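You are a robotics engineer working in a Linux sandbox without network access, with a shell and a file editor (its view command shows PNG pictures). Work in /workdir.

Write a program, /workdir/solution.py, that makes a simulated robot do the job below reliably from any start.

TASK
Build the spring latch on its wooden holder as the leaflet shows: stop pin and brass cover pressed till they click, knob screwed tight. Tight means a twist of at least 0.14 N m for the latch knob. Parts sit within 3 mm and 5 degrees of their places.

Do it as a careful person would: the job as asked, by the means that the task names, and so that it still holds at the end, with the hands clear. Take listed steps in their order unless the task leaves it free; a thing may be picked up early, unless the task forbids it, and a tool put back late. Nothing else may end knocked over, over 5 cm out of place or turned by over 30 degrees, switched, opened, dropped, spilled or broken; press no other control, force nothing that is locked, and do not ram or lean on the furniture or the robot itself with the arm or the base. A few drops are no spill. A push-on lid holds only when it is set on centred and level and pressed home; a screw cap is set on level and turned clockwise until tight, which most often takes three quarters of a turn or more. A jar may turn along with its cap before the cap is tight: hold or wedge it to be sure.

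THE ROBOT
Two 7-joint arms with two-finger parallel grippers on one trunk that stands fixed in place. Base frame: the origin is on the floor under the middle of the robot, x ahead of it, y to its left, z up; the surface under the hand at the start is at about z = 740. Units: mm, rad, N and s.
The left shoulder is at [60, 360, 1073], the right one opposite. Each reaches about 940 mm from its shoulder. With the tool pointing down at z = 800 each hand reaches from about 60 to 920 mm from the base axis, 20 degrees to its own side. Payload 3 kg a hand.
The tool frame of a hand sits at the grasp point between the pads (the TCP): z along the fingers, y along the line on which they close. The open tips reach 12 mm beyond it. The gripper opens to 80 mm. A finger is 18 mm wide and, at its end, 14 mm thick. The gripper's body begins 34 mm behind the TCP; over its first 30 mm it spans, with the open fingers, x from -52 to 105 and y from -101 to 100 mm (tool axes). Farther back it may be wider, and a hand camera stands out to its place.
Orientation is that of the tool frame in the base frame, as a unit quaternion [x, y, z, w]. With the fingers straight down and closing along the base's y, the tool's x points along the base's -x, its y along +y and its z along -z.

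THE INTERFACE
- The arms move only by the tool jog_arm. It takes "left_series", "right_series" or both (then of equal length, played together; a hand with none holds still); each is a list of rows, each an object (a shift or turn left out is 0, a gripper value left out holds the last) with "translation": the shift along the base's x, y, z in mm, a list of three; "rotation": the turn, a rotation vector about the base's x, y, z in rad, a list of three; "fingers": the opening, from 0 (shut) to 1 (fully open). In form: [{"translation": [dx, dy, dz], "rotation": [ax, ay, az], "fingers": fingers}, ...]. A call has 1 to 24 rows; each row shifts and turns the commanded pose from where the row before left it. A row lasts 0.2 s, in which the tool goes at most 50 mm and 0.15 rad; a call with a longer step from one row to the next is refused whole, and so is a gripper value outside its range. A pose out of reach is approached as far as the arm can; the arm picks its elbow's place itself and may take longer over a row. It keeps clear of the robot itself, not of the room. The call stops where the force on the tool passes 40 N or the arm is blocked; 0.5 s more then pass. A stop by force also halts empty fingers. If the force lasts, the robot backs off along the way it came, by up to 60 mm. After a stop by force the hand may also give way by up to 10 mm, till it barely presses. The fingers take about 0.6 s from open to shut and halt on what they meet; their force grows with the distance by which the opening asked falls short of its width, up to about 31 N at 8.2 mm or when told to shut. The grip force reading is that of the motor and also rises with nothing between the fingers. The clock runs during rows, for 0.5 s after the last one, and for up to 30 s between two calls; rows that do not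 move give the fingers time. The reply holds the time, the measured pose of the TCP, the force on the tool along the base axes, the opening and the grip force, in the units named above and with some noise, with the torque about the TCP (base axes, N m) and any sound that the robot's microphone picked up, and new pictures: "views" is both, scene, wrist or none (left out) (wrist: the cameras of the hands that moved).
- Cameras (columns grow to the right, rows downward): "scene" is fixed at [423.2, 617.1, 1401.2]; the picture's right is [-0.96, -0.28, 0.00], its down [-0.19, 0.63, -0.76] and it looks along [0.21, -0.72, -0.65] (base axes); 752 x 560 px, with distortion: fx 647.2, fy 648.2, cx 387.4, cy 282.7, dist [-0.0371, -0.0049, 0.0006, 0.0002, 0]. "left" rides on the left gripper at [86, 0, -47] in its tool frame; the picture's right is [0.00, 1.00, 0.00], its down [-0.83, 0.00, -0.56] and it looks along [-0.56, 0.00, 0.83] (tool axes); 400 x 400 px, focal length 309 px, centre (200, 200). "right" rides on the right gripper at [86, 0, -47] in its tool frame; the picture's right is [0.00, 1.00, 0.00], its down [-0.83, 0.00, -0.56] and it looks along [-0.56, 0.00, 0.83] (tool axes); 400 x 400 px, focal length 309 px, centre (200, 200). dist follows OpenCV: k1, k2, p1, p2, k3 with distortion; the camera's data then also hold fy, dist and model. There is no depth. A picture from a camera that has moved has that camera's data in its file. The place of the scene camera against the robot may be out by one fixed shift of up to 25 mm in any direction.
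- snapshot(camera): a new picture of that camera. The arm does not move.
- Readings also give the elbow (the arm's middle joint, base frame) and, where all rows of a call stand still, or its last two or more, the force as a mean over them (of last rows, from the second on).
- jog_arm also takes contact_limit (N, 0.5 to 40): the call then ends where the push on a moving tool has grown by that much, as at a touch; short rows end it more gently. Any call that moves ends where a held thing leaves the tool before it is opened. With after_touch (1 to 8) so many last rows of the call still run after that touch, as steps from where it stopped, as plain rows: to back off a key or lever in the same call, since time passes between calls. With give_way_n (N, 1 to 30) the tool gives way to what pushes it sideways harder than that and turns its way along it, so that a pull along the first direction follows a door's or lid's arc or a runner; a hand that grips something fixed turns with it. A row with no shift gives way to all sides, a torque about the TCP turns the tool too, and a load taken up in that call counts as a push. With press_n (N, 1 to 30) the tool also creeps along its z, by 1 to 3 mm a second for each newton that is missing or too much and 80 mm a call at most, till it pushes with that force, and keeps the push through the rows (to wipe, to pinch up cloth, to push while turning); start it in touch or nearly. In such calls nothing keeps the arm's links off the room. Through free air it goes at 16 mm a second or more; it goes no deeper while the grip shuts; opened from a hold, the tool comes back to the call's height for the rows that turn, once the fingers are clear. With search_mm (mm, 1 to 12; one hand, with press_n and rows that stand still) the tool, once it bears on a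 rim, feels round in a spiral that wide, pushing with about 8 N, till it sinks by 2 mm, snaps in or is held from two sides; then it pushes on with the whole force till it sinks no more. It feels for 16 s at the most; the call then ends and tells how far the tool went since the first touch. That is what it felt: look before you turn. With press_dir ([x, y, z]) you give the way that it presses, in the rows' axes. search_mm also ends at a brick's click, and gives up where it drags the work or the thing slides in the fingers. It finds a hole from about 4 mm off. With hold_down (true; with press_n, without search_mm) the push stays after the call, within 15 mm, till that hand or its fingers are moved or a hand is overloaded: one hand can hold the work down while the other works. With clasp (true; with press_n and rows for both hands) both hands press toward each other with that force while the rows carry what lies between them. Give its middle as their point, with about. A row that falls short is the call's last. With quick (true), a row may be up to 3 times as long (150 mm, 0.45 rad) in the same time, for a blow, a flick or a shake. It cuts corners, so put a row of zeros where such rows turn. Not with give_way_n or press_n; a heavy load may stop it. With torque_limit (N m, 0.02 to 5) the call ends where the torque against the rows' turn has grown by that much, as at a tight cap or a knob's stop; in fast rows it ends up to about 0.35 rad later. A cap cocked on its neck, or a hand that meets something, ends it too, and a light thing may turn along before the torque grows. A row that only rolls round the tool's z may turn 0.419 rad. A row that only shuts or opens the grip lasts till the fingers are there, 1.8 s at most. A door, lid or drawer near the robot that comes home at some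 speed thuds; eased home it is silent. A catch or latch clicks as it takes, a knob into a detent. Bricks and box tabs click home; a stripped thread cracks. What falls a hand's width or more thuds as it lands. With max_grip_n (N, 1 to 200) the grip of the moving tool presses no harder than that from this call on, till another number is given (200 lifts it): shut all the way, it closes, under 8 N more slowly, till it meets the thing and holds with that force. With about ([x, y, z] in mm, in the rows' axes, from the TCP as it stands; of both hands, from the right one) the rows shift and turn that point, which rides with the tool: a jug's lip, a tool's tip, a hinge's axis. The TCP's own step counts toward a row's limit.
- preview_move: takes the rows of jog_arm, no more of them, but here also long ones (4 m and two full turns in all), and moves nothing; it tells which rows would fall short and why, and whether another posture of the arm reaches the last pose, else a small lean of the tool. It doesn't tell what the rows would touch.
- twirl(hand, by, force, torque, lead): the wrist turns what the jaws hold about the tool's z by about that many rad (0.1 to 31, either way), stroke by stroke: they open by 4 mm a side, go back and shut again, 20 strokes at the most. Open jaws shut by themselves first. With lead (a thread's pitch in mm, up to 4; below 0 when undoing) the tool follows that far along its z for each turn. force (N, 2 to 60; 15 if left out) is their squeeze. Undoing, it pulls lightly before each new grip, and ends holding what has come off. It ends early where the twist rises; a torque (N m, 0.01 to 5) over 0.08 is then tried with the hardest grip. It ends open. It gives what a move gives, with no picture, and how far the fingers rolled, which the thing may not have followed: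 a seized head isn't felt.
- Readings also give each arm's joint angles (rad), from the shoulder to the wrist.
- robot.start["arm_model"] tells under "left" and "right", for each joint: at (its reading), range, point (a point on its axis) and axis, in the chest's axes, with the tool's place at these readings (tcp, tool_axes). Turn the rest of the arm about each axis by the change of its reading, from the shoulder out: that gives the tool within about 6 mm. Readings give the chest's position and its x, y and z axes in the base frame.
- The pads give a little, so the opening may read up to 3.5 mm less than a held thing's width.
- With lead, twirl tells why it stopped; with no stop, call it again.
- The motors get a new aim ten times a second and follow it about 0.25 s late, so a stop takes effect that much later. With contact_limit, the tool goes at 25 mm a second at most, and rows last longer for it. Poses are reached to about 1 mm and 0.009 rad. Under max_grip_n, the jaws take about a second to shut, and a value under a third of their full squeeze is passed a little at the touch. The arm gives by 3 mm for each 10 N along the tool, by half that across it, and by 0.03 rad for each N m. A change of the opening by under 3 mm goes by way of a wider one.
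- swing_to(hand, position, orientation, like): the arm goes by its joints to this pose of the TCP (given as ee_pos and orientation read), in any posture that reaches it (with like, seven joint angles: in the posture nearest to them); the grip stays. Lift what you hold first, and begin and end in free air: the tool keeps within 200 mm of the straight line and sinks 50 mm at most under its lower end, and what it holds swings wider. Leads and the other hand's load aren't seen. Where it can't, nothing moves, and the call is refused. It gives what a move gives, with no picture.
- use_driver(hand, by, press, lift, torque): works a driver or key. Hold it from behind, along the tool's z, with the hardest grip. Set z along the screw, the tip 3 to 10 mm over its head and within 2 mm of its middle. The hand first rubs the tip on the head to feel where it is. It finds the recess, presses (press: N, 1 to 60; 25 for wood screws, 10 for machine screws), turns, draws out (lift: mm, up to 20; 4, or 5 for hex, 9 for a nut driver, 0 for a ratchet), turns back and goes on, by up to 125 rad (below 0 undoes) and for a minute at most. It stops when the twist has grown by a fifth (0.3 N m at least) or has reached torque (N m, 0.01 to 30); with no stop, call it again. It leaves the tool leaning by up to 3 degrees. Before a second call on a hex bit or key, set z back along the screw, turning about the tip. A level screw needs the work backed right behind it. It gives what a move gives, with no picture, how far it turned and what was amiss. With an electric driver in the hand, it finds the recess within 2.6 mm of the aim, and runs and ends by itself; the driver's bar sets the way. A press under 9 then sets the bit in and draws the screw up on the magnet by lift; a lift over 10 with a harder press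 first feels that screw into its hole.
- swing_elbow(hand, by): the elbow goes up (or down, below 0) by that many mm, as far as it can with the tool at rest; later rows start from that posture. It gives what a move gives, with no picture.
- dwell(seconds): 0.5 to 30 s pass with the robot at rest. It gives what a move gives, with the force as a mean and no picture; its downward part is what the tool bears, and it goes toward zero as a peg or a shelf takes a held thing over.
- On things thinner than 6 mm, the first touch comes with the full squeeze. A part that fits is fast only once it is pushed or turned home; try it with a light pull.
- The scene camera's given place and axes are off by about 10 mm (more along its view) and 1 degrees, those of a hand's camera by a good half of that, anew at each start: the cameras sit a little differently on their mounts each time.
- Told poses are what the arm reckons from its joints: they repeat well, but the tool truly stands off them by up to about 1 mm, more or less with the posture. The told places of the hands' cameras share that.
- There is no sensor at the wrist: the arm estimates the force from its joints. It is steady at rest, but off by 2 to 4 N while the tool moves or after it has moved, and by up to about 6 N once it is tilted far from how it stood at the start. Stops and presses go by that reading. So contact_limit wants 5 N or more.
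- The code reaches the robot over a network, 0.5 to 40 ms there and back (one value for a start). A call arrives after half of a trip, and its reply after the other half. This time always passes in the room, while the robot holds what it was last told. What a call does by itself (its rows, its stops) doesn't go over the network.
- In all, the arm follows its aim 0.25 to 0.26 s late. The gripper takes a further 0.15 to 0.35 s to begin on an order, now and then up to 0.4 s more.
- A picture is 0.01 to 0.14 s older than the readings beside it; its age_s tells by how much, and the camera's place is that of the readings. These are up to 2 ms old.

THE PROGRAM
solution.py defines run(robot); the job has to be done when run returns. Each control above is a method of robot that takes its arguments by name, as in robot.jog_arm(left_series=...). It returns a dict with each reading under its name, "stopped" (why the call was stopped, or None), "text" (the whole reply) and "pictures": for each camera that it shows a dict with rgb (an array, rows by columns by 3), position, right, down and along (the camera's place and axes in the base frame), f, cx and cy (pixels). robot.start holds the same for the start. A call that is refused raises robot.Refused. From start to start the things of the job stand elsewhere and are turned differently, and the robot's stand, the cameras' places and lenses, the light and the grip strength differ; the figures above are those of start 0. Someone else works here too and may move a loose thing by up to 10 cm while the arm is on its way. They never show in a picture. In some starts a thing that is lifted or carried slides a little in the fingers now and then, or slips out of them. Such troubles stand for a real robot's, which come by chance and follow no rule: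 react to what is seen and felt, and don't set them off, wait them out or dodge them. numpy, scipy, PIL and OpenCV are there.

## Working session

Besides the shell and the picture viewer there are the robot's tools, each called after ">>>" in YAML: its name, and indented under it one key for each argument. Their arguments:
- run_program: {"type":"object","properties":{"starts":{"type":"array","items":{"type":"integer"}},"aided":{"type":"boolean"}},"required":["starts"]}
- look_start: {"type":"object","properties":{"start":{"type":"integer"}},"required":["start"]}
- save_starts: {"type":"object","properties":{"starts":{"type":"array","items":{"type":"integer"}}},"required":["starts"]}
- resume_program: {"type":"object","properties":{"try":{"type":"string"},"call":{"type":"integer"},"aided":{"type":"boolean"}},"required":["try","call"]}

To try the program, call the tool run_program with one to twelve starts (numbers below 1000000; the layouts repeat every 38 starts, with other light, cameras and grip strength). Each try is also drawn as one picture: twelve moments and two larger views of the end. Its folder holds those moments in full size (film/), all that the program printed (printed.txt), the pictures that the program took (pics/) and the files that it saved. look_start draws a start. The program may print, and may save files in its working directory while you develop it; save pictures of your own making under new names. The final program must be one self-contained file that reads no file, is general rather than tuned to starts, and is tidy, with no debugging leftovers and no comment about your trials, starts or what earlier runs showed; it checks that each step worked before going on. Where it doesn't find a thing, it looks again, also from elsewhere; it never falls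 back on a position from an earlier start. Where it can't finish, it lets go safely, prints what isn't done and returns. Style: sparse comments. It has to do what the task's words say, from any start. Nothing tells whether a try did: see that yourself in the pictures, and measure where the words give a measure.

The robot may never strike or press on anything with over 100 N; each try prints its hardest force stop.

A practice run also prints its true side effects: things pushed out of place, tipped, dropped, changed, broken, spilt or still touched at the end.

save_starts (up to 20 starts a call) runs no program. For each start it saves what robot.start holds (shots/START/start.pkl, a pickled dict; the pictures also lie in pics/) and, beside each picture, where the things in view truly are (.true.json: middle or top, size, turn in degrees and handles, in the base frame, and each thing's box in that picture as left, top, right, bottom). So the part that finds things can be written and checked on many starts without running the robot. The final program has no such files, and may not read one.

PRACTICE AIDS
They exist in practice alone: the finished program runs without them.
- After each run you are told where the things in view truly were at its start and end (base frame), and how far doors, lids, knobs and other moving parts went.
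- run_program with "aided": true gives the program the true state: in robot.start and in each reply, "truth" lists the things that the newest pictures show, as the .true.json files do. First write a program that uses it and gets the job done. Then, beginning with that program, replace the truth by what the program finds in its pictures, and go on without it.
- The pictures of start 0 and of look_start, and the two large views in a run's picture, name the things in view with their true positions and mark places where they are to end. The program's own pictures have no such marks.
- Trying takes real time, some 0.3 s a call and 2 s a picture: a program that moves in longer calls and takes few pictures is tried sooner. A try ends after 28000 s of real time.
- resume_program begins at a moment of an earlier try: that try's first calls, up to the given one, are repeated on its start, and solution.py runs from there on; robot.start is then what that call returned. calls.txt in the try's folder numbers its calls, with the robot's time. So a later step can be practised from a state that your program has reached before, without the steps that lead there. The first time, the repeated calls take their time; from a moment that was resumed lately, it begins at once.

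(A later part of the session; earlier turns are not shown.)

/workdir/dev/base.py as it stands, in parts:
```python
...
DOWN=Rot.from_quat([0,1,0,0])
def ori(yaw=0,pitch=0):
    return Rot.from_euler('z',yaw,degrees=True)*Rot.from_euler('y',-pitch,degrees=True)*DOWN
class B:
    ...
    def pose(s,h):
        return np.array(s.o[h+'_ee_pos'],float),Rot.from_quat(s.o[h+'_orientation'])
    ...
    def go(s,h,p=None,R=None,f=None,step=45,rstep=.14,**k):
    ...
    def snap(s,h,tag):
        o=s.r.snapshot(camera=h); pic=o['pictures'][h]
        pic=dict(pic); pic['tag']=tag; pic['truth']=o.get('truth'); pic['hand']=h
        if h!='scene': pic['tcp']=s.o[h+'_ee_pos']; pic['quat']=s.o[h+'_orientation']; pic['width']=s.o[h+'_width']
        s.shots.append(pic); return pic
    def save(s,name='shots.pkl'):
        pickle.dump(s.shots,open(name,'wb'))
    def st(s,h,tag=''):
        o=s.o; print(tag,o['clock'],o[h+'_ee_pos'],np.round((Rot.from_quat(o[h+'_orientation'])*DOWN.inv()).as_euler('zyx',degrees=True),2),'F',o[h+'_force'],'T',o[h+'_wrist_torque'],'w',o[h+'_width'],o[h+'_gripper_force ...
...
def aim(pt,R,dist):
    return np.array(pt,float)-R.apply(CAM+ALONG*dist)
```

View /workdir/dev/leaf.png

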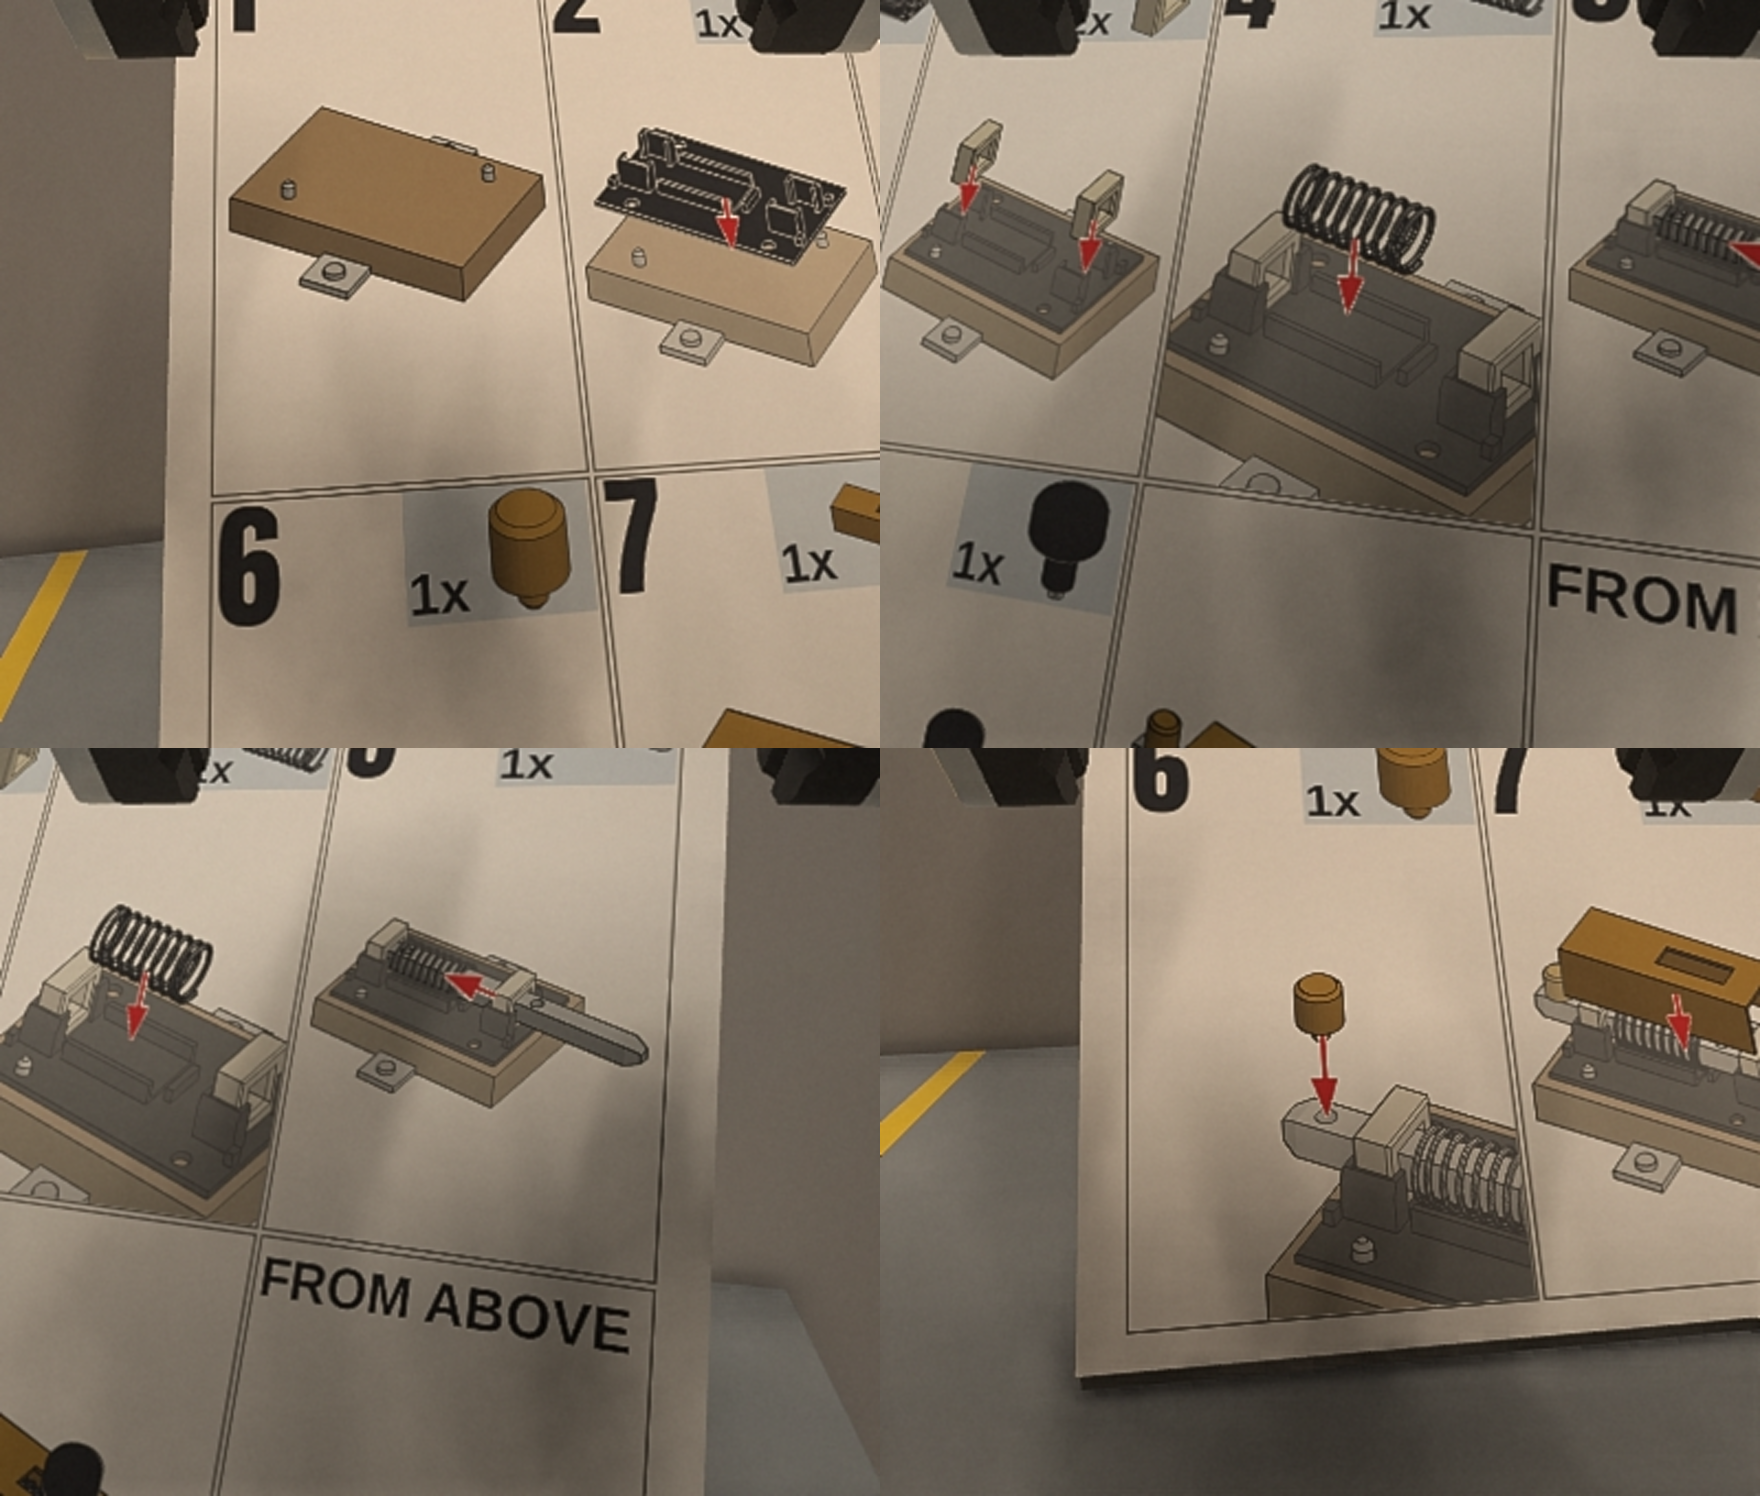

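```bash
cd /workdir; grep -A10 "^16 scene" dev/lay.txt; grep -A10 "^11 scene" dev/lay.txt; python3 - <<'E'
import pickle,numpy as np
from scipy.spatial.transform import Rotation as Rot
for s in range(38):
    d=pickle.load(open(f'/workdir/shots/{s}/start.pkl','rb'))
    o=[]
    for h in ('left','right'):
        p=d['pictures'][h]; R=Rot.from_quat(d[h+'_orientation'])
        o.append((R.inv().apply(p['position']-np.array(d[h+'_ee_pos'])).round(1).tolist(),R.inv().apply(p['along']).round(3).tolist(),p['f'],p['cx'],p['cy'],p.get('dist'),p['rgb'].shape[:2],int(p['rgb'].mean())))
    print(s,*o)
E
```

```text
16 scene [ 552.5 -477.8 1443.6] L [494.1, 229.2, 1003.4] R [526.4, -101.1, 1088.1] [-0.1, 0.1, 1073.0]
     latch plate [676.0, 284.0, 749.0] [110.0, 70.0, 19.0] -12.0 0 [740.0, 759.0]
     nylon guide [569.0, 166.0, 753.0] [12.0, 26.0, 26.0] 103.0 0 [740.0, 766.0]
     nylon guide [577.0, -60.0, 753.0] [12.0, 26.0, 26.0] -30.0 0 [740.0, 766.0]
     coil spring [497.0, 151.0, 751.0] [46.0, 22.0, 22.0] -79.0 0 [740.0, 762.0]
     latch bar [513.0, -20.0, 746.0] [160.0, 12.0, 12.0] -91.0 0 [740.0, 752.0]
     brass cover [653.0, -82.0, 754.0] [100.0, 38.0, 28.0] 104.0 0 [740.0, 768.0]
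     latch knob [636.0, 174.0, 760.0] [28.0, 28.0, 40.0] -90.0 0 [740.0, 780.0]
     stop pin [657.0, 105.0, 750.0] [14.0, 14.0, 20.0] -173.0 0 [740.0, 760.0]
     knob board [570.0, -165.0, 749.0] [100.0, 56.0, 18.0] -90.0 0 [740.0, 758.0]
   other ['axle board', 'axle washer', 'brass bush', 'nylon wheel', 'rubber buffer']
11 scene [ 463.6 -876.4 1562.5] L [469.7, 416.9, 1039.9] R [512.9, -23.2, 1021.9] [0.1, -0.1, 1072.8]
     latch plate [729.0, 268.0, 749.0] [110.0, 70.0, 19.0] 56.0 0 [740.0, 759.0]
     nylon guide [812.0, 133.0, 753.0] [12.0, 26.0, 26.0] 125.0 0 [740.0, 766.0]
     nylon guide [651.0, 51.0, 753.0] [12.0, 26.0, 26.0] 32.0 0 [740.0, 766.0]
     coil spring [591.0, 78.0, 751.0] [46.0, 22.0, 22.0] -93.0 0 [740.0, 762.0]
     latch bar [495.0, 316.0, 746.0] [160.0, 12.0, 12.0] 106.0 0 [740.0, 752.0]
     brass cover [700.0, -46.0, 754.0] [100.0, 38.0, 28.0] 2.0 0 [740.0, 768.0]
     latch knob [606.0, 280.0, 760.0] [28.0, 28.0, 40.0] 89.0 0 [740.0, 780.0]
     stop pin [820.0, -189.0, 750.0] [14.0, 14.0, 20.0] -162.0 0 [740.0, 760.0]
     knob board [570.0, -115.0, 749.0] [100.0, 56.0, 18.0] -90.0 0 [740.0, 758.0]
   other ['axle washer', 'brass bush', 'nylon wheel', 'rubber buffer']
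0 ([85.7, 0.2, -47.6], [-0.563, -0.0, 0.826], 309.4, 200.0, 200.0, None, (400, 400), 155) ([86.0, -0.7, -47.3], [-0.563, -0.0, 0.826], 309.4, 200.0, 200.0, None, (400, 400), 96)
1 ([85.6, 0.0, -47.5], [-0.562, 0.001, 0.827], 309.4, 200.0, 200.0, None, (400, 400), 104) ([86.3, -0.2, -46.9], [-0.563, 0.001, 0.826], 309.4, 200.0, 200.0, None, (400, 400), 78)
2 ([85.7, 0.0, -47.4], [-0.563, 0.0, 0.826], 309.4, 200.0, 200.0, None, (400, 400), 99) ([86.5, -0.2, -47.0], [-0.563, -0.001, 0.826], 309.4, 200.0, 200.0, None, (400, 400), 83)
3 ([85.6, 0.0, -47.5], [-0.563, 0.002, 0.826], 309.4, 200.0, 200.0, None, (400, 400), 123) ([86.3, 0.5, -46.8], [-0.563, 0.003, 0.826], 309.4, 200.0, 200.0, None, (400, 400), 99)
4 ([85.8, -0.3, -47.4], [-0.563, -0.001, 0.827], 309.4, 200.0, 200.0, None, (400, 400), 131) ([85.5, 0.9, -46.9], [-0.562, -0.001, 0.827], 309.4, 200.0, 200.0, None, (400, 400), 112)
5 ([86.2, 0.1, -47.3], [-0.564, 0.002, 0.826], 309.4, 200.0, 200.0, None, (400, 400), 103) ([85.4, -0.4, -47.0], [-0.564, 0.002, 0.826], 309.4, 200.0, 200.0, None, (400, 400), 85)
6 ([85.7, -0.3, -47.6], [-0.562, 0.001, 0.827], 309.4, 200.0, 200.0, None, (400, 400), 143) ([86.0, 0.7, -47.0], [-0.562, 0.001, 0.827], 309.4, 200.0, 200.0, None, (400, 400), 119)
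7 ([86.0, 0.4, -47.2], [-0.562, -0.0, 0.827], 309.4, 200.0, 200.0, None, (400, 400), 116) ([85.6, -0.6, -46.7], [-0.561, 0.001, 0.828], 309.4, 200.0, 200.0, None, (400, 400), 102)
8 ([86.1, 0.0, -47.3], [-0.562, -0.001, 0.827], 309.4, 200.0, 200.0, None, (400, 400), 128) ([85.2, -0.5, -46.9], [-0.562, 0.0, 0.827], 309.4, 200.0, 200.0, None, (400, 400), 100)
9 ([85.9, -0.1, -47.5], [-0.562, 0.0, 0.827], 309.4, 200.0, 200.0, None, (400, 400), 116) ([85.0, -0.6, -47.1], [-0.562, 0.001, 0.827], 309.4, 200.0, 200.0, None, (400, 400), 83)
10 ([85.8, 0.2, -47.6], [-0.562, 0.001, 0.827], 309.4, 200.0, 200.0, None, (400, 400), 109) ([85.9, -0.7, -46.8], [-0.563, 0.0, 0.827], 309.4, 200.0, 200.0, None, (400, 400), 87)
11 ([86.0, 0.1, -47.8], [-0.561, 0.001, 0.828], 309.4, 200.0, 200.0, None, (400, 400), 106) ([86.3, -0.1, -47.0], [-0.561, -0.0, 0.828], 309.4, 200.0, 200.0, None, (400, 400), 123)
12 ([85.9, 0.5, -47.7], [-0.564, -0.001, 0.826], 309.4, 200.0, 200.0, None, (400, 400), 96) ([86.4, -0.9, -46.8], [-0.564, 0.0, 0.826], 309.4, 200.0, 200.0, None, (400, 400), 95)
13 ([85.8, -0.2, -47.5], [-0.562, -0.0, 0.827], 309.4, 200.0, 200.0, None, (400, 400), 109) ([85.7, 0.6, -47.2], [-0.562, 0.001, 0.827], 309.4, 200.0, 200.0, None, (400, 400), 93)
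14 ([85.9, 0.0, -47.6], [-0.564, 0.0, 0.826], 309.4, 200.0, 200.0, None, (400, 400), 92) ([85.2, -0.5, -46.9], [-0.563, 0.001, 0.827], 309.4, 200.0, 200.0, None, (400, 400), 75)
15 ([85.6, -0.1, -47.6], [-0.561, 0.0, 0.828], 309.4, 200.0, 200.0, None, (400, 400), 115) ([85.9, 0.8, -46.9], [-0.56, 0.001, 0.828], 309.4, 200.0, 200.0, None, (400, 400), 106)
16 ([86.0, -0.2, -47.2], [-0.561, -0.002, 0.827], 309.4, 200.0, 200.0, None, (400, 400), 114) ([86.7, 1.2, -46.3], [-0.561, -0.002, 0.828], 309.4, 200.0, 200.0, None, (400, 400), 120)
17 ([85.5, -0.3, -47.8], [-0.562, -0.001, 0.827], 309.4, 200.0, 200.0, None, (400, 400), 123) ([85.9, 0.7, -47.1], [-0.562, -0.001, 0.827], 309.4, 200.0, 200.0, None, (400, 400), 101)
18 ([86.2, 0.0, -47.6], [-0.562, -0.0, 0.828], 309.4, 200.0, 200.0, None, (400, 400), 114) ([85.9, -1.1, -46.7], [-0.561, 0.001, 0.828], 309.4, 200.0, 200.0, None, (400, 400), 80)
19 ([86.1, 0.2, -47.5], [-0.562, -0.001, 0.827], 309.4, 200.0, 200.0, None, (400, 400), 116) ([85.3, -0.8, -46.8], [-0.562, -0.0, 0.827], 309.4, 200.0, 200.0, None, (400, 400), 97)
20 ([86.0, -0.1, -47.1], [-0.563, 0.0, 0.827], 309.4, 200.0, 200.0, None, (400, 400), 99) ([85.5, -0.1, -47.0], [-0.562, 0.0, 0.827], 309.4, 200.0, 200.0, None, (400, 400), 104)
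21 ([85.8, -0.2, -47.7], [-0.562, 0.001, 0.827], 309.4, 200.0, 200.0, None, (400, 400), 75) ([85.3, 0.5, -46.9], [-0.562, 0.001, 0.828], 309.4, 200.0, 200.0, None, (400, 400), 60)
22 ([86.3, -0.2, -47.7], [-0.562, 0.001, 0.827], 309.4, 200.0, 200.0, None, (400, 400), 102) ([84.9, -0.2, -46.9], [-0.562, 0.001, 0.827], 309.4, 200.0, 200.0, None, (400, 400), 103)
23 ([85.9, 0.2, -47.7], [-0.562, -0.0, 0.827], 309.4, 200.0, 200.0, None, (400, 400), 108) ([84.9, -0.2, -47.0], [-0.563, -0.0, 0.826], 309.4, 200.0, 200.0, None, (400, 400), 90)
24 ([86.0, 0.0, -47.6], [-0.564, 0.001, 0.826], 309.4, 200.0, 200.0, None, (400, 400), 104) ([85.8, -0.5, -47.2], [-0.564, 0.001, 0.826], 309.4, 200.0, 200.0, None, (400, 400), 77)
25 ([85.8, 0.0, -47.2], [-0.563, 0.001, 0.827], 309.4, 200.0, 200.0, None, (400, 400), 87) ([86.3, 0.5, -47.0], [-0.562, 0.0, 0.827], 309.4, 200.0, 200.0, None, (400, 400), 100)
26 ([86.0, -0.4, -47.5], [-0.563, 0.001, 0.827], 309.4, 200.0, 200.0, None, (400, 400), 92) ([85.7, 0.7, -47.2], [-0.562, 0.002, 0.827], 309.4, 200.0, 200.0, None, (400, 400), 92)
27 ([85.5, 0.0, -47.7], [-0.561, 0.001, 0.828], 309.4, 200.0, 200.0, None, (400, 400), 89) ([85.3, -0.1, -47.1], [-0.562, 0.001, 0.827], 309.4, 200.0, 200.0, None, (400, 400), 85)
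28 ([85.8, 0.2, -47.3], [-0.564, -0.001, 0.826], 309.4, 200.0, 200.0, None, (400, 400), 99) ([86.0, -1.0, -47.0], [-0.563, -0.001, 0.826], 309.4, 200.0, 200.0, None, (400, 400), 75)
29 ([85.8, -0.1, -47.5], [-0.562, 0.001, 0.827], 309.4, 200.0, 200.0, None, (400, 400), 90) ([85.2, 0.9, -46.8], [-0.562, -0.0, 0.827], 309.4, 200.0, 200.0, None, (400, 400), 84)
30 ([85.9, 0.0, -47.7], [-0.562, -0.002, 0.827], 309.4, 200.0, 200.0, None, (400, 400), 94) ([85.2, 0.2, -47.1], [-0.563, -0.001, 0.827], 309.4, 200.0, 200.0, None, (400, 400), 88)
31 ([85.8, 0.3, -47.5], [-0.562, 0.0, 0.827], 309.4, 200.0, 200.0, None, (400, 400), 108) ([86.5, -0.2, -47.1], [-0.562, 0.0, 0.827], 309.4, 200.0, 200.0, None, (400, 400), 93)
32 ([85.8, 0.7, -47.5], [-0.563, 0.0, 0.827], 309.4, 200.0, 200.0, None, (400, 400), 119) ([86.4, -0.5, -47.0], [-0.563, -0.0, 0.827], 309.4, 200.0, 200.0, None, (400, 400), 119)
33 ([85.8, -0.4, -47.3], [-0.562, 0.0, 0.827], 309.4, 200.0, 200.0, None, (400, 400), 141) ([86.3, 0.8, -46.8], [-0.562, 0.0, 0.827], 309.4, 200.0, 200.0, None, (400, 400), 90)
34 ([85.7, 0.1, -47.3], [-0.563, 0.002, 0.826], 309.4, 200.0, 200.0, None, (400, 400), 102) ([86.8, 0.0, -47.0], [-0.563, 0.001, 0.826], 309.4, 200.0, 200.0, None, (400, 400), 88)
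35 ([85.9, 0.4, -47.7], [-0.562, -0.001, 0.827], 309.4, 200.0, 200.0, None, (400, 400), 129) ([86.4, 0.1, -46.2], [-0.562, -0.001, 0.827], 309.4, 200.0, 200.0, None, (400, 400), 107)
36 ([85.8, 0.1, -47.7], [-0.563, -0.0, 0.827], 309.4, 200.0, 200.0, None, (400, 400), 125) ([85.5, -0.7, -47.3], [-0.562, 0.001, 0.827], 309.4, 200.0, 200.0, None, (400, 400), 127)
37 ([85.6, -0.3, -47.6], [-0.562, 0.001, 0.827], 309.4, 200.0, 200.0, None, (400, 400), 103) ([86.6, 0.3, -46.8], [-0.562, 0.001, 0.827], 309.4, 200.0, 200.0, None, (400, 400), 126)
```

```bash
cd /workdir; cat > dev/e3.py <<'E'
def run(robot):
    b=B(robot)
    T=b.o['truth']
    def at(n,i=0): return np.array([t for t in T if t['name']==n][i]['centre'])
    jobs={'left':[('plate',at('latch plate'),(0,-60,-120,-180,60,95)),('guide',np.array([569,166,753.]),(-77,-30,13,-167)),('spring',at('coil spring'),(11,-79,-35)),('knob',at('latch knob'),(0,-90,-180)),('pin',at('stop pin'),(0,-90,-180)),('holder',np.array([700,25,755.]),(0,-90,-180,80))],
          'right':[('bar',at('latch bar')+[0,45,0],(0,90,180,-90)),('bar2',at('latch bar')-[0,45,0],(-90,0,90,180)),('cover',at('brass cover'),(194,104,14,-76)),('board',at('knob board'),(-90,0,90,180)),('holder',np.array([700,25,755.]),(180,90,0,-80))]}
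    for h,o in (('left','right'),('right','left')):
        b.go(o,[450,400 if o=='left' else -400,1000])
        for name,c,yaws in jobs[h]:
            for k,yaw in enumerate(yaws):
                R=ori(yaw,0)
                p0,R0=b.pose(h)
                y0=(R0*DOWN.inv()).as_euler('zyx',degrees=True)[0]
                if h=='left' and y0>120: y0-=360
                if h=='right' and y0<-120: y0+=360
                if abs(y0-yaw)>150: b.go(h,None,ori((y0+yaw)/2))
                d=125 if name!='holder' else 150
                b.go(h,aim(c,R,d),R); b.st(h,name)
                b.snap(h,name)
                if k==0:
                    R=ori(yaw,-25)
                    b.go(h,aim(c,R,d+10),R); b.st(h,name)
                    b.snap(h,name+'_top')
        b.go(h,b.pose(h)[0]+[0,0,100]); 
        b.go(h,None,ori(0))
    b.save()
E
cat dev/base.py dev/e3.py > solution.py; python3 - <<'E'
import pickle,numpy as np
from scipy.spatial.transform import Rotation as Rot
S=pickle.load(open('/workdir/runs/005_start22/shots.pkl','rb'))
for p in S:
    R=Rot.from_quat(p['quat'])
    print(p['hand'],R.inv().apply(p['position']-np.array(p['tcp'])).round(2),R.inv().apply(p['along']).round(4),R.inv().apply(p['right']).round(4))
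E
```

```text
left [ 86.21  -0.29 -47.22] [-0.5623  0.0025  0.8269] [ 8.0e-04  1.0e+00 -2.6e-03]
left [ 85.71  -0.14 -47.61] [-5.616e-01  3.000e-04  8.274e-01] [6.e-04 1.e+00 1.e-04]
left [ 86.11  -0.12 -47.87] [-5.622e-01  1.000e-04  8.269e-01] [3.e-04 1.e+00 0.e+00]
left [ 85.83  -0.26 -47.64] [-0.5606  0.0034  0.8282] [ 0.0014  1.     -0.0032]
left [ 8.571e+01 -8.000e-02 -4.777e+01] [-5.616e-01  4.000e-04  8.273e-01] [-5.e-04  1.e+00 -8.e-04]
left [ 85.79  -0.63 -47.93] [-0.5607  0.001   0.828 ] [-1.0e-04  1.0e+00 -1.1e-03]
right [ 85.62  -0.21 -46.14] [-5.632e-01 -5.000e-04  8.263e-01] [-5.e-04  1.e+00  2.e-04]
right [ 85.9   -0.2  -46.22] [-0.563   0.001   0.8264] [ 1.4e-03  1.0e+00 -3.0e-04]
right [ 8.544e+01 -7.000e-02 -4.658e+01] [-0.5628  0.0013  0.8265] [-8.0000e-04  1.0001e+00 -2.1000e-03]
right [ 8.534e+01 -2.000e-02 -4.654e+01] [-0.5622  0.0012  0.827 ] [ 0.      1.     -0.0015]
```

>>> run_program:
  starts: [16]
  aided: true

```text
start 16: the program ran to its end; ended at 168 s after 122 calls; force stops 0; side effects: none; picture: runs/006_start16/film.png
truly, at the start (base frame, mm): latch plate middle [676.0, 284.0, 749.0], turned -12.0 degrees; nylon guide middle [569.0, 166.0, 753.0], turned 103.0 degrees; nylon guide middle [577.0, -60.0, 753.0], turned -30.0 degrees; coil spring middle [497.0, 151.0, 751.0], turned -79.0 degrees; latch bar middle [513.0, -20.0, 746.0], turned -91.0 degrees; brass cover middle [653.0, -82.0, 754.0], turned 104.0 degrees; latch knob middle [636.0, 174.0, 760.0], turned -90.0 degrees; stop pin middle [657.0, 105.0, 750.0], turned -173.0 degrees; nylon wheel middle [548.0, 400.0, 749.0], turned -90.0 degrees; rubber buffer middle [640.0, 399.0, 769.0], turned -90.0 degrees; knob board middle [570.0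, -165.0, 749.0], turned -90.0 degrees; axle washer middle [690.0, 399.0, 770.0], turned -90.0 degrees; rubber buffer middle [640.0, 451.0, 769.0], turned -90.0 degrees; brass bush middle [740.0, 399.0, 773.0], turned -90.0 degrees; axle washer middle [690.0, 451.0, 770.0], turned -90.0 degrees; axle board middle [715.0, 425.0, 756.0], turned -90.0 degrees
truly, at the end (base frame, mm): latch plate middle [676.0, 284.0, 749.0], turned -12.0 degrees; nylon guide middle [569.0, 166.0, 753.0], turned 103.0 degrees; nylon guide middle [577.0, -60.0, 753.0], turned -30.0 degrees; coil spring middle [497.0, 151.0, 751.0], turned -79.0 degrees; latch bar middle [513.0, -20.0, 746.0], turned -91.0 degrees; brass cover middle [653.0, -82.0, 754.0], turned 104.0 degrees; latch knob middle [636.0, 174.0, 760.0], turned -90.0 degrees; stop pin middle [657.0, 105.0, 750.0], turned -173.0 degrees; leaflet middle [912.0, 85.0, 873.0], turned -80.0 degrees; nylon wheel middle [548.0, 400.0, 749.0], turned -90.0 degrees; nylon wheel middle [540.0, 495.0, 749.0], turned -90.0 degrees; knob board middle [570.0, -165.0, 749.0], turned -90.0 degrees; rubber buffer middle [640.0, 399.0, 769.0], turned -90.0 degrees; rubber buffer middle [640.0, 451.0, 769.0], turned -90.0 degrees; axle board middle [715.0, 425.0, 756.0], turned -90.0 degrees
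.0, -0.6] T [-0.19, 0.2, 0.0] w 80.0 0.0 None {}
bar2 119.2 [513.4, -80.3, 802.6] [-8.96e+01 -8.00e-02 -8.00e-02] F [-0.1, 2.2, -0.3] T [-0.22, 0.14, -0.21] w 80.0 0.0 None {}
bar2 120.7 [513.0, -102.2, 799.8] [-9.024e+01 -5.000e-02  2.483e+01] F [-1.6, 1.4, 0.6] T [-0.14, -0.14, -0.08] w 80.0 0.0 None {}
bar2 123.6 [528.9, -64.5, 801.8] [ 0.11  0.11 -0.23] F [0.8, 4.9, -0.3] T [-0.42, 0.04, -0.06] w 80.0 0.0 None {}
bar2 126.5 [512.9, -48.8, 802.7] [9.032e+01 8.000e-02 8.000e-02] F [2.5, 1.7, 0.8] T [0.09, 0.26, -0.17] w 80.0 0.0 None {}
bar2 129.5 [497.4, -65.8, 802.8] [ 1.7977e+02  1.1000e-01 -1.1000e-01] F [0.0, 3.0, -0.7] T [0.01, 0.06, 0.07] w 80.0 0.1 None {}
cover 130.8 [637.7, -85.8, 810.0] [-1.6611e+02  3.0000e-02  2.3000e-01] F [-0.4, 2.6, -1.2] T [-0.13, -0.03, -0.03] w 80.0 0.0 None {}
cover 132.1 [617.4, -90.6, 808.9] [-164.57  -24.59    6.46] F [0.1, 2.1, -0.4] T [0.12, -0.06, -0.1] w 80.0 0.0 None {}
cover 135.2 [650.4, -67.0, 809.9] [1.0365e+02 5.7000e-01 1.0000e-02] F [0.2, 2.0, -2.9] T [-0.12, 0.07, -0.02] w 80.0 0.0 None {}
cover 138.2 [668.3, -78.0, 809.3] [14.14 -0.26 -0.2 ] F [0.9, 3.0, -0.6] T [-0.17, 0.15, 0.12] w 80.0 0.1 None {}
cover 141.1 [656.1, -96.3, 811.0] [-7.61e+01  7.00e-02 -9.00e-02] F [0.7, 2.2, -0.2] T [-0.08, 0.14, -0.04] w 80.0 0.1 None {}
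board 142.4 [569.9, -181.2, 804.8] [-8.968e+01  8.000e-02  2.400e-01] F [0.2, 3.5, 0.1] T [-0.28, 0.03, -0.01] w 80.0 0.0 None {}
board 143.9 [569.8, -201.0, 803.7] [-90.25  -0.39  24.65] F [2.0, 2.1, -1.3] T [-0.06, 0.08, 0.23] w 80.0 0.0 None {}
board 146.8 [585.4, -165.5, 804.7] [ 0.12  0.34 -0.23] F [-0.6, 2.9, 0.2] T [-0.19, 0.04, -0.1] w 80.0 0.0 None {}
board 149.7 [570.2, -149.1, 805.8] [90.08 -0.32 -0.16] F [0.5, 2.4, -0.5] T [-0.09, 0.04, -0.09] w 80.0 0.1 None {}
board 152.7 [554.7, -164.9, 806.3] [-180.      0.34   -0.34] F [1.1, 1.7, -0.6] T [-0.07, 0.14, 0.02] w 80.0 0.0 None {}
holder 154.4 [698.1, 24.6, 832.0] [179.66   0.23   0.  ] F [-0.1, 2.5, -0.8] T [-0.15, -0.06, 0.05] w 80.0 0.0 None {}
holder 155.9 [668.1, 25.6, 833.8] [-179.42  -25.4     0.48] F [-0.5, 3.0, 0.4] T [-0.05, 0.11, -0.13] w 80.0 0.0 None {}
holder 158.8 [700.1, 26.5, 830.7] [ 8.984e+01  2.400e-01 -8.000e-02] F [0.0, 3.0, -0.5] T [-0.31, 0.1, 0.07] w 80.0 0.1 None {}
holder 161.8 [701.1, 26.4, 832.0] [-0.34 -0.11 -0.  ] F [1.0, 2.4, -1.0] T [0.0, 0.17, 0.13] w 80.0 0.0 None {}
holder 164.3 [700.8, 23.1, 832.6] [-79.86   0.18   0.15] F [-0.5, 4.0, -0.1] T [-0.13, 0.03, -0.15] w 80.0 0.1 None {}
```

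```bash
cd /workdir; cat > dev/mont.py <<'E'
import pickle,cv2,numpy as np,sys
def mont(ims,cols,out,sc=1.0,labels=None):
    o=[]
    for i,m in enumerate(ims):
        m=np.ascontiguousarray(m)
        if sc!=1: m=cv2.resize(m,None,fx=sc,fy=sc,interpolation=cv2.INTER_CUBIC if sc>1 else cv2.INTER_AREA)
        else: m=m.copy()
        if labels: cv2.putText(m,str(labels[i]),(3,14),0,.5,(0,255,255),1)
        o.append(m)
    while len(o)%cols: o.append(np.zeros_like(o[0]))
    cv2.imwrite(out,np.vstack([np.hstack(o[i:i+cols]) for i in range(0,len(o),cols)]))
def gam(im,g): return (255*(im/255.)**g).astype(np.uint8)
if __name__=='__main__':
    S=pickle.load(open(sys.argv[1],'rb')); sel=eval(sys.argv[2]); cols=int(sys.argv[3]); sc=float(sys.argv[4])
    g=float(sys.argv[5]) if len(sys.argv)>5 else 1
    crop=eval(sys.argv[6]) if len(sys.argv)>6 else (0,400,0,400)
    idx=[i for i,s in enumerate(S) if s['tag'].startswith(sel)] if isinstance(sel,(str,tuple)) else list(sel)
    mont([gam(S[i]['rgb'][crop[0]:crop[1],crop[2]:crop[3],::-1],g) for i in idx],cols,'/workdir/dev/v.png',sc,[f"{i} {S[i]['tag']}" for i in idx])
E
python3 dev/mont.py runs/006_start16/shots.pkl "[0,1,2,3,4,5]" 3 2 0.55 "(40,360,40,360)"
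```

```text
(no output)
```

View /workdir/dev/v.png

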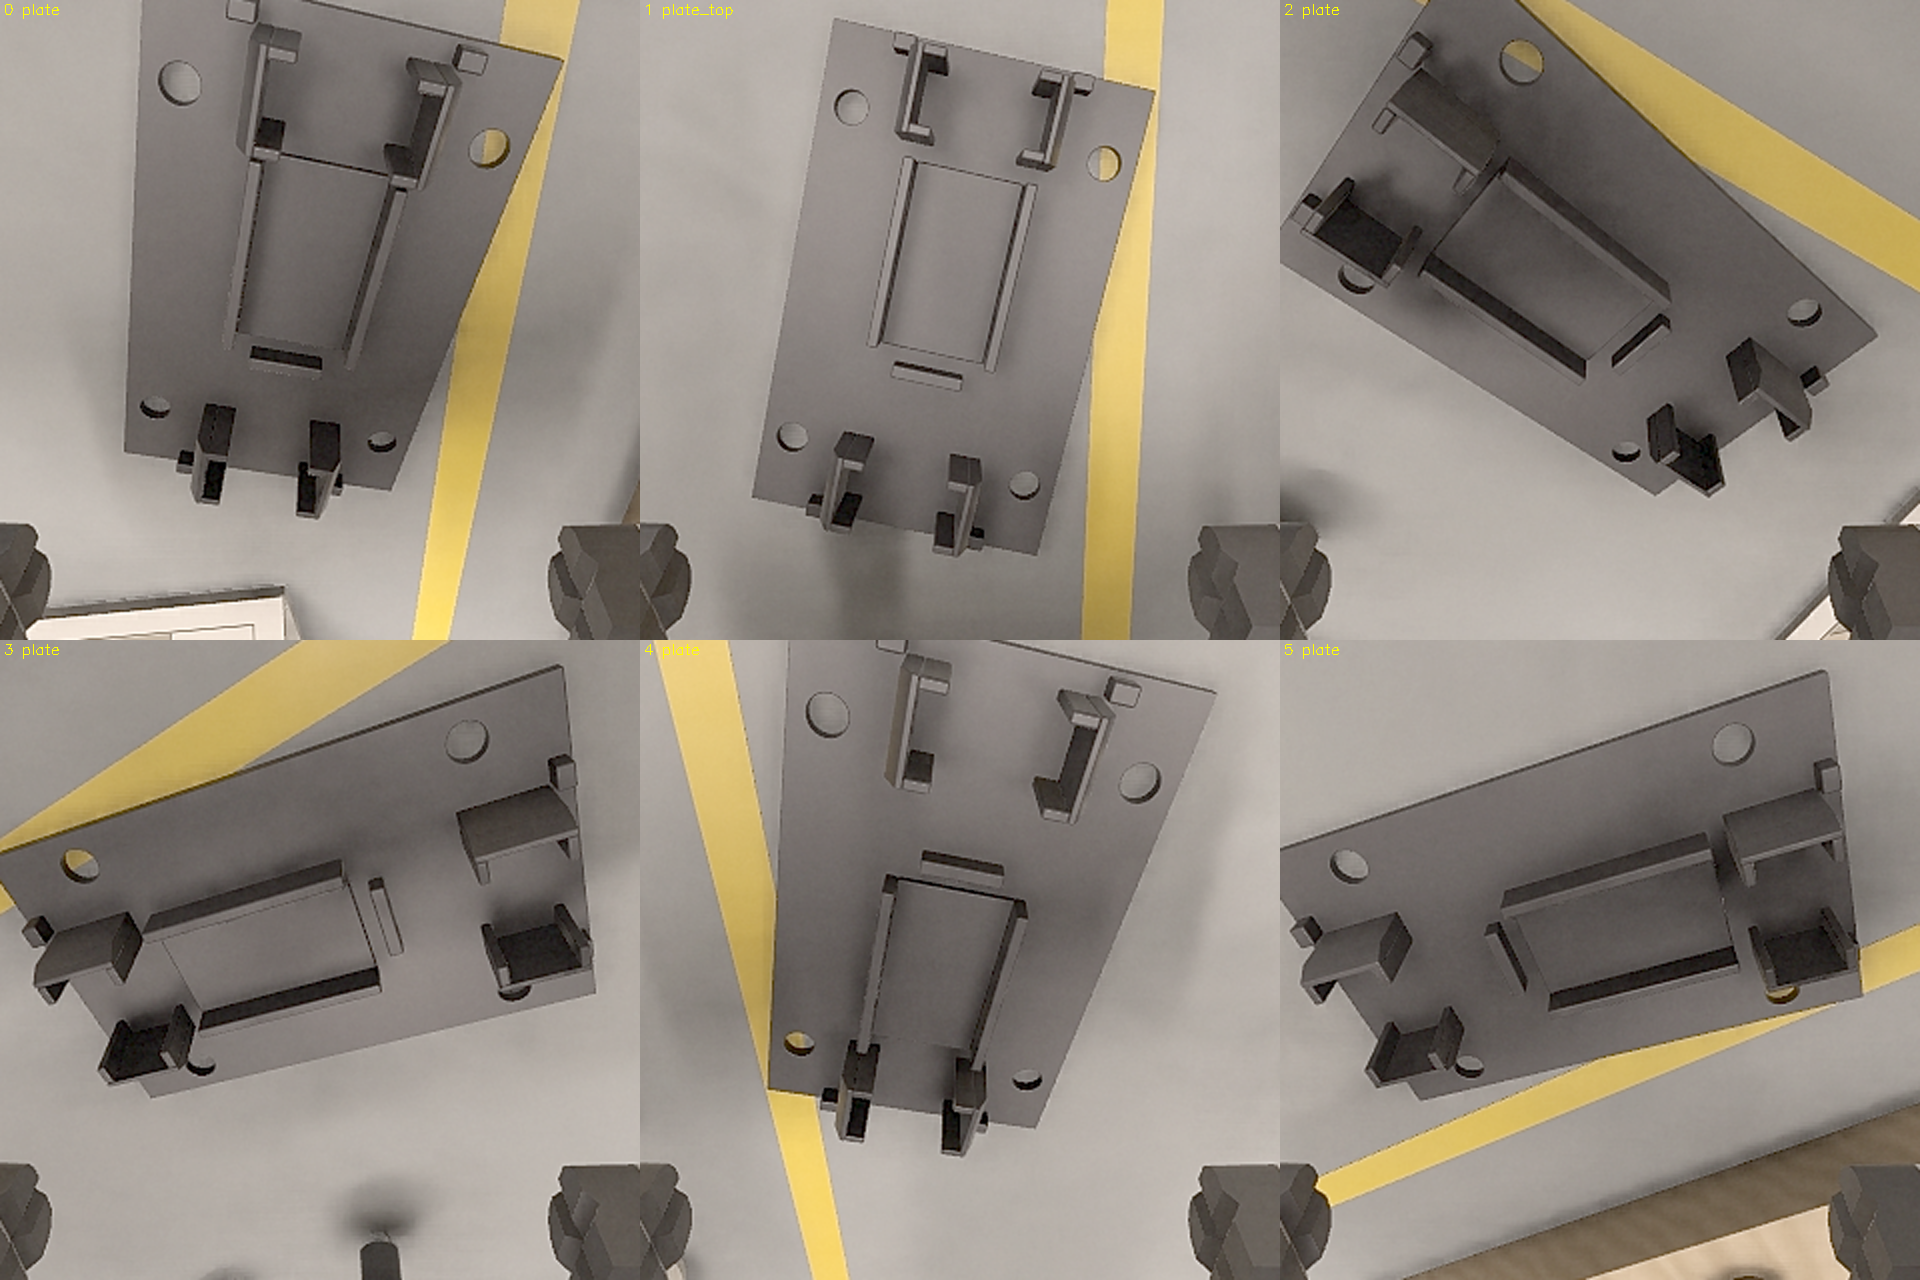

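```bash
cd /workdir; python3 dev/mont.py runs/006_start16/shots.pkl "('guide','spring','knob','pin')" 6 2.4 0.8 "(135,275,130,270)"; cp dev/v.png dev/v1.png;  python3 dev/mont.py runs/006_start16/shots.pkl "[24,25,26,29,30,31,32,34,35,36,39,40,41,42,43,44,45,46,47,48]" 5 1 0.8
```

```text
(no output)
```

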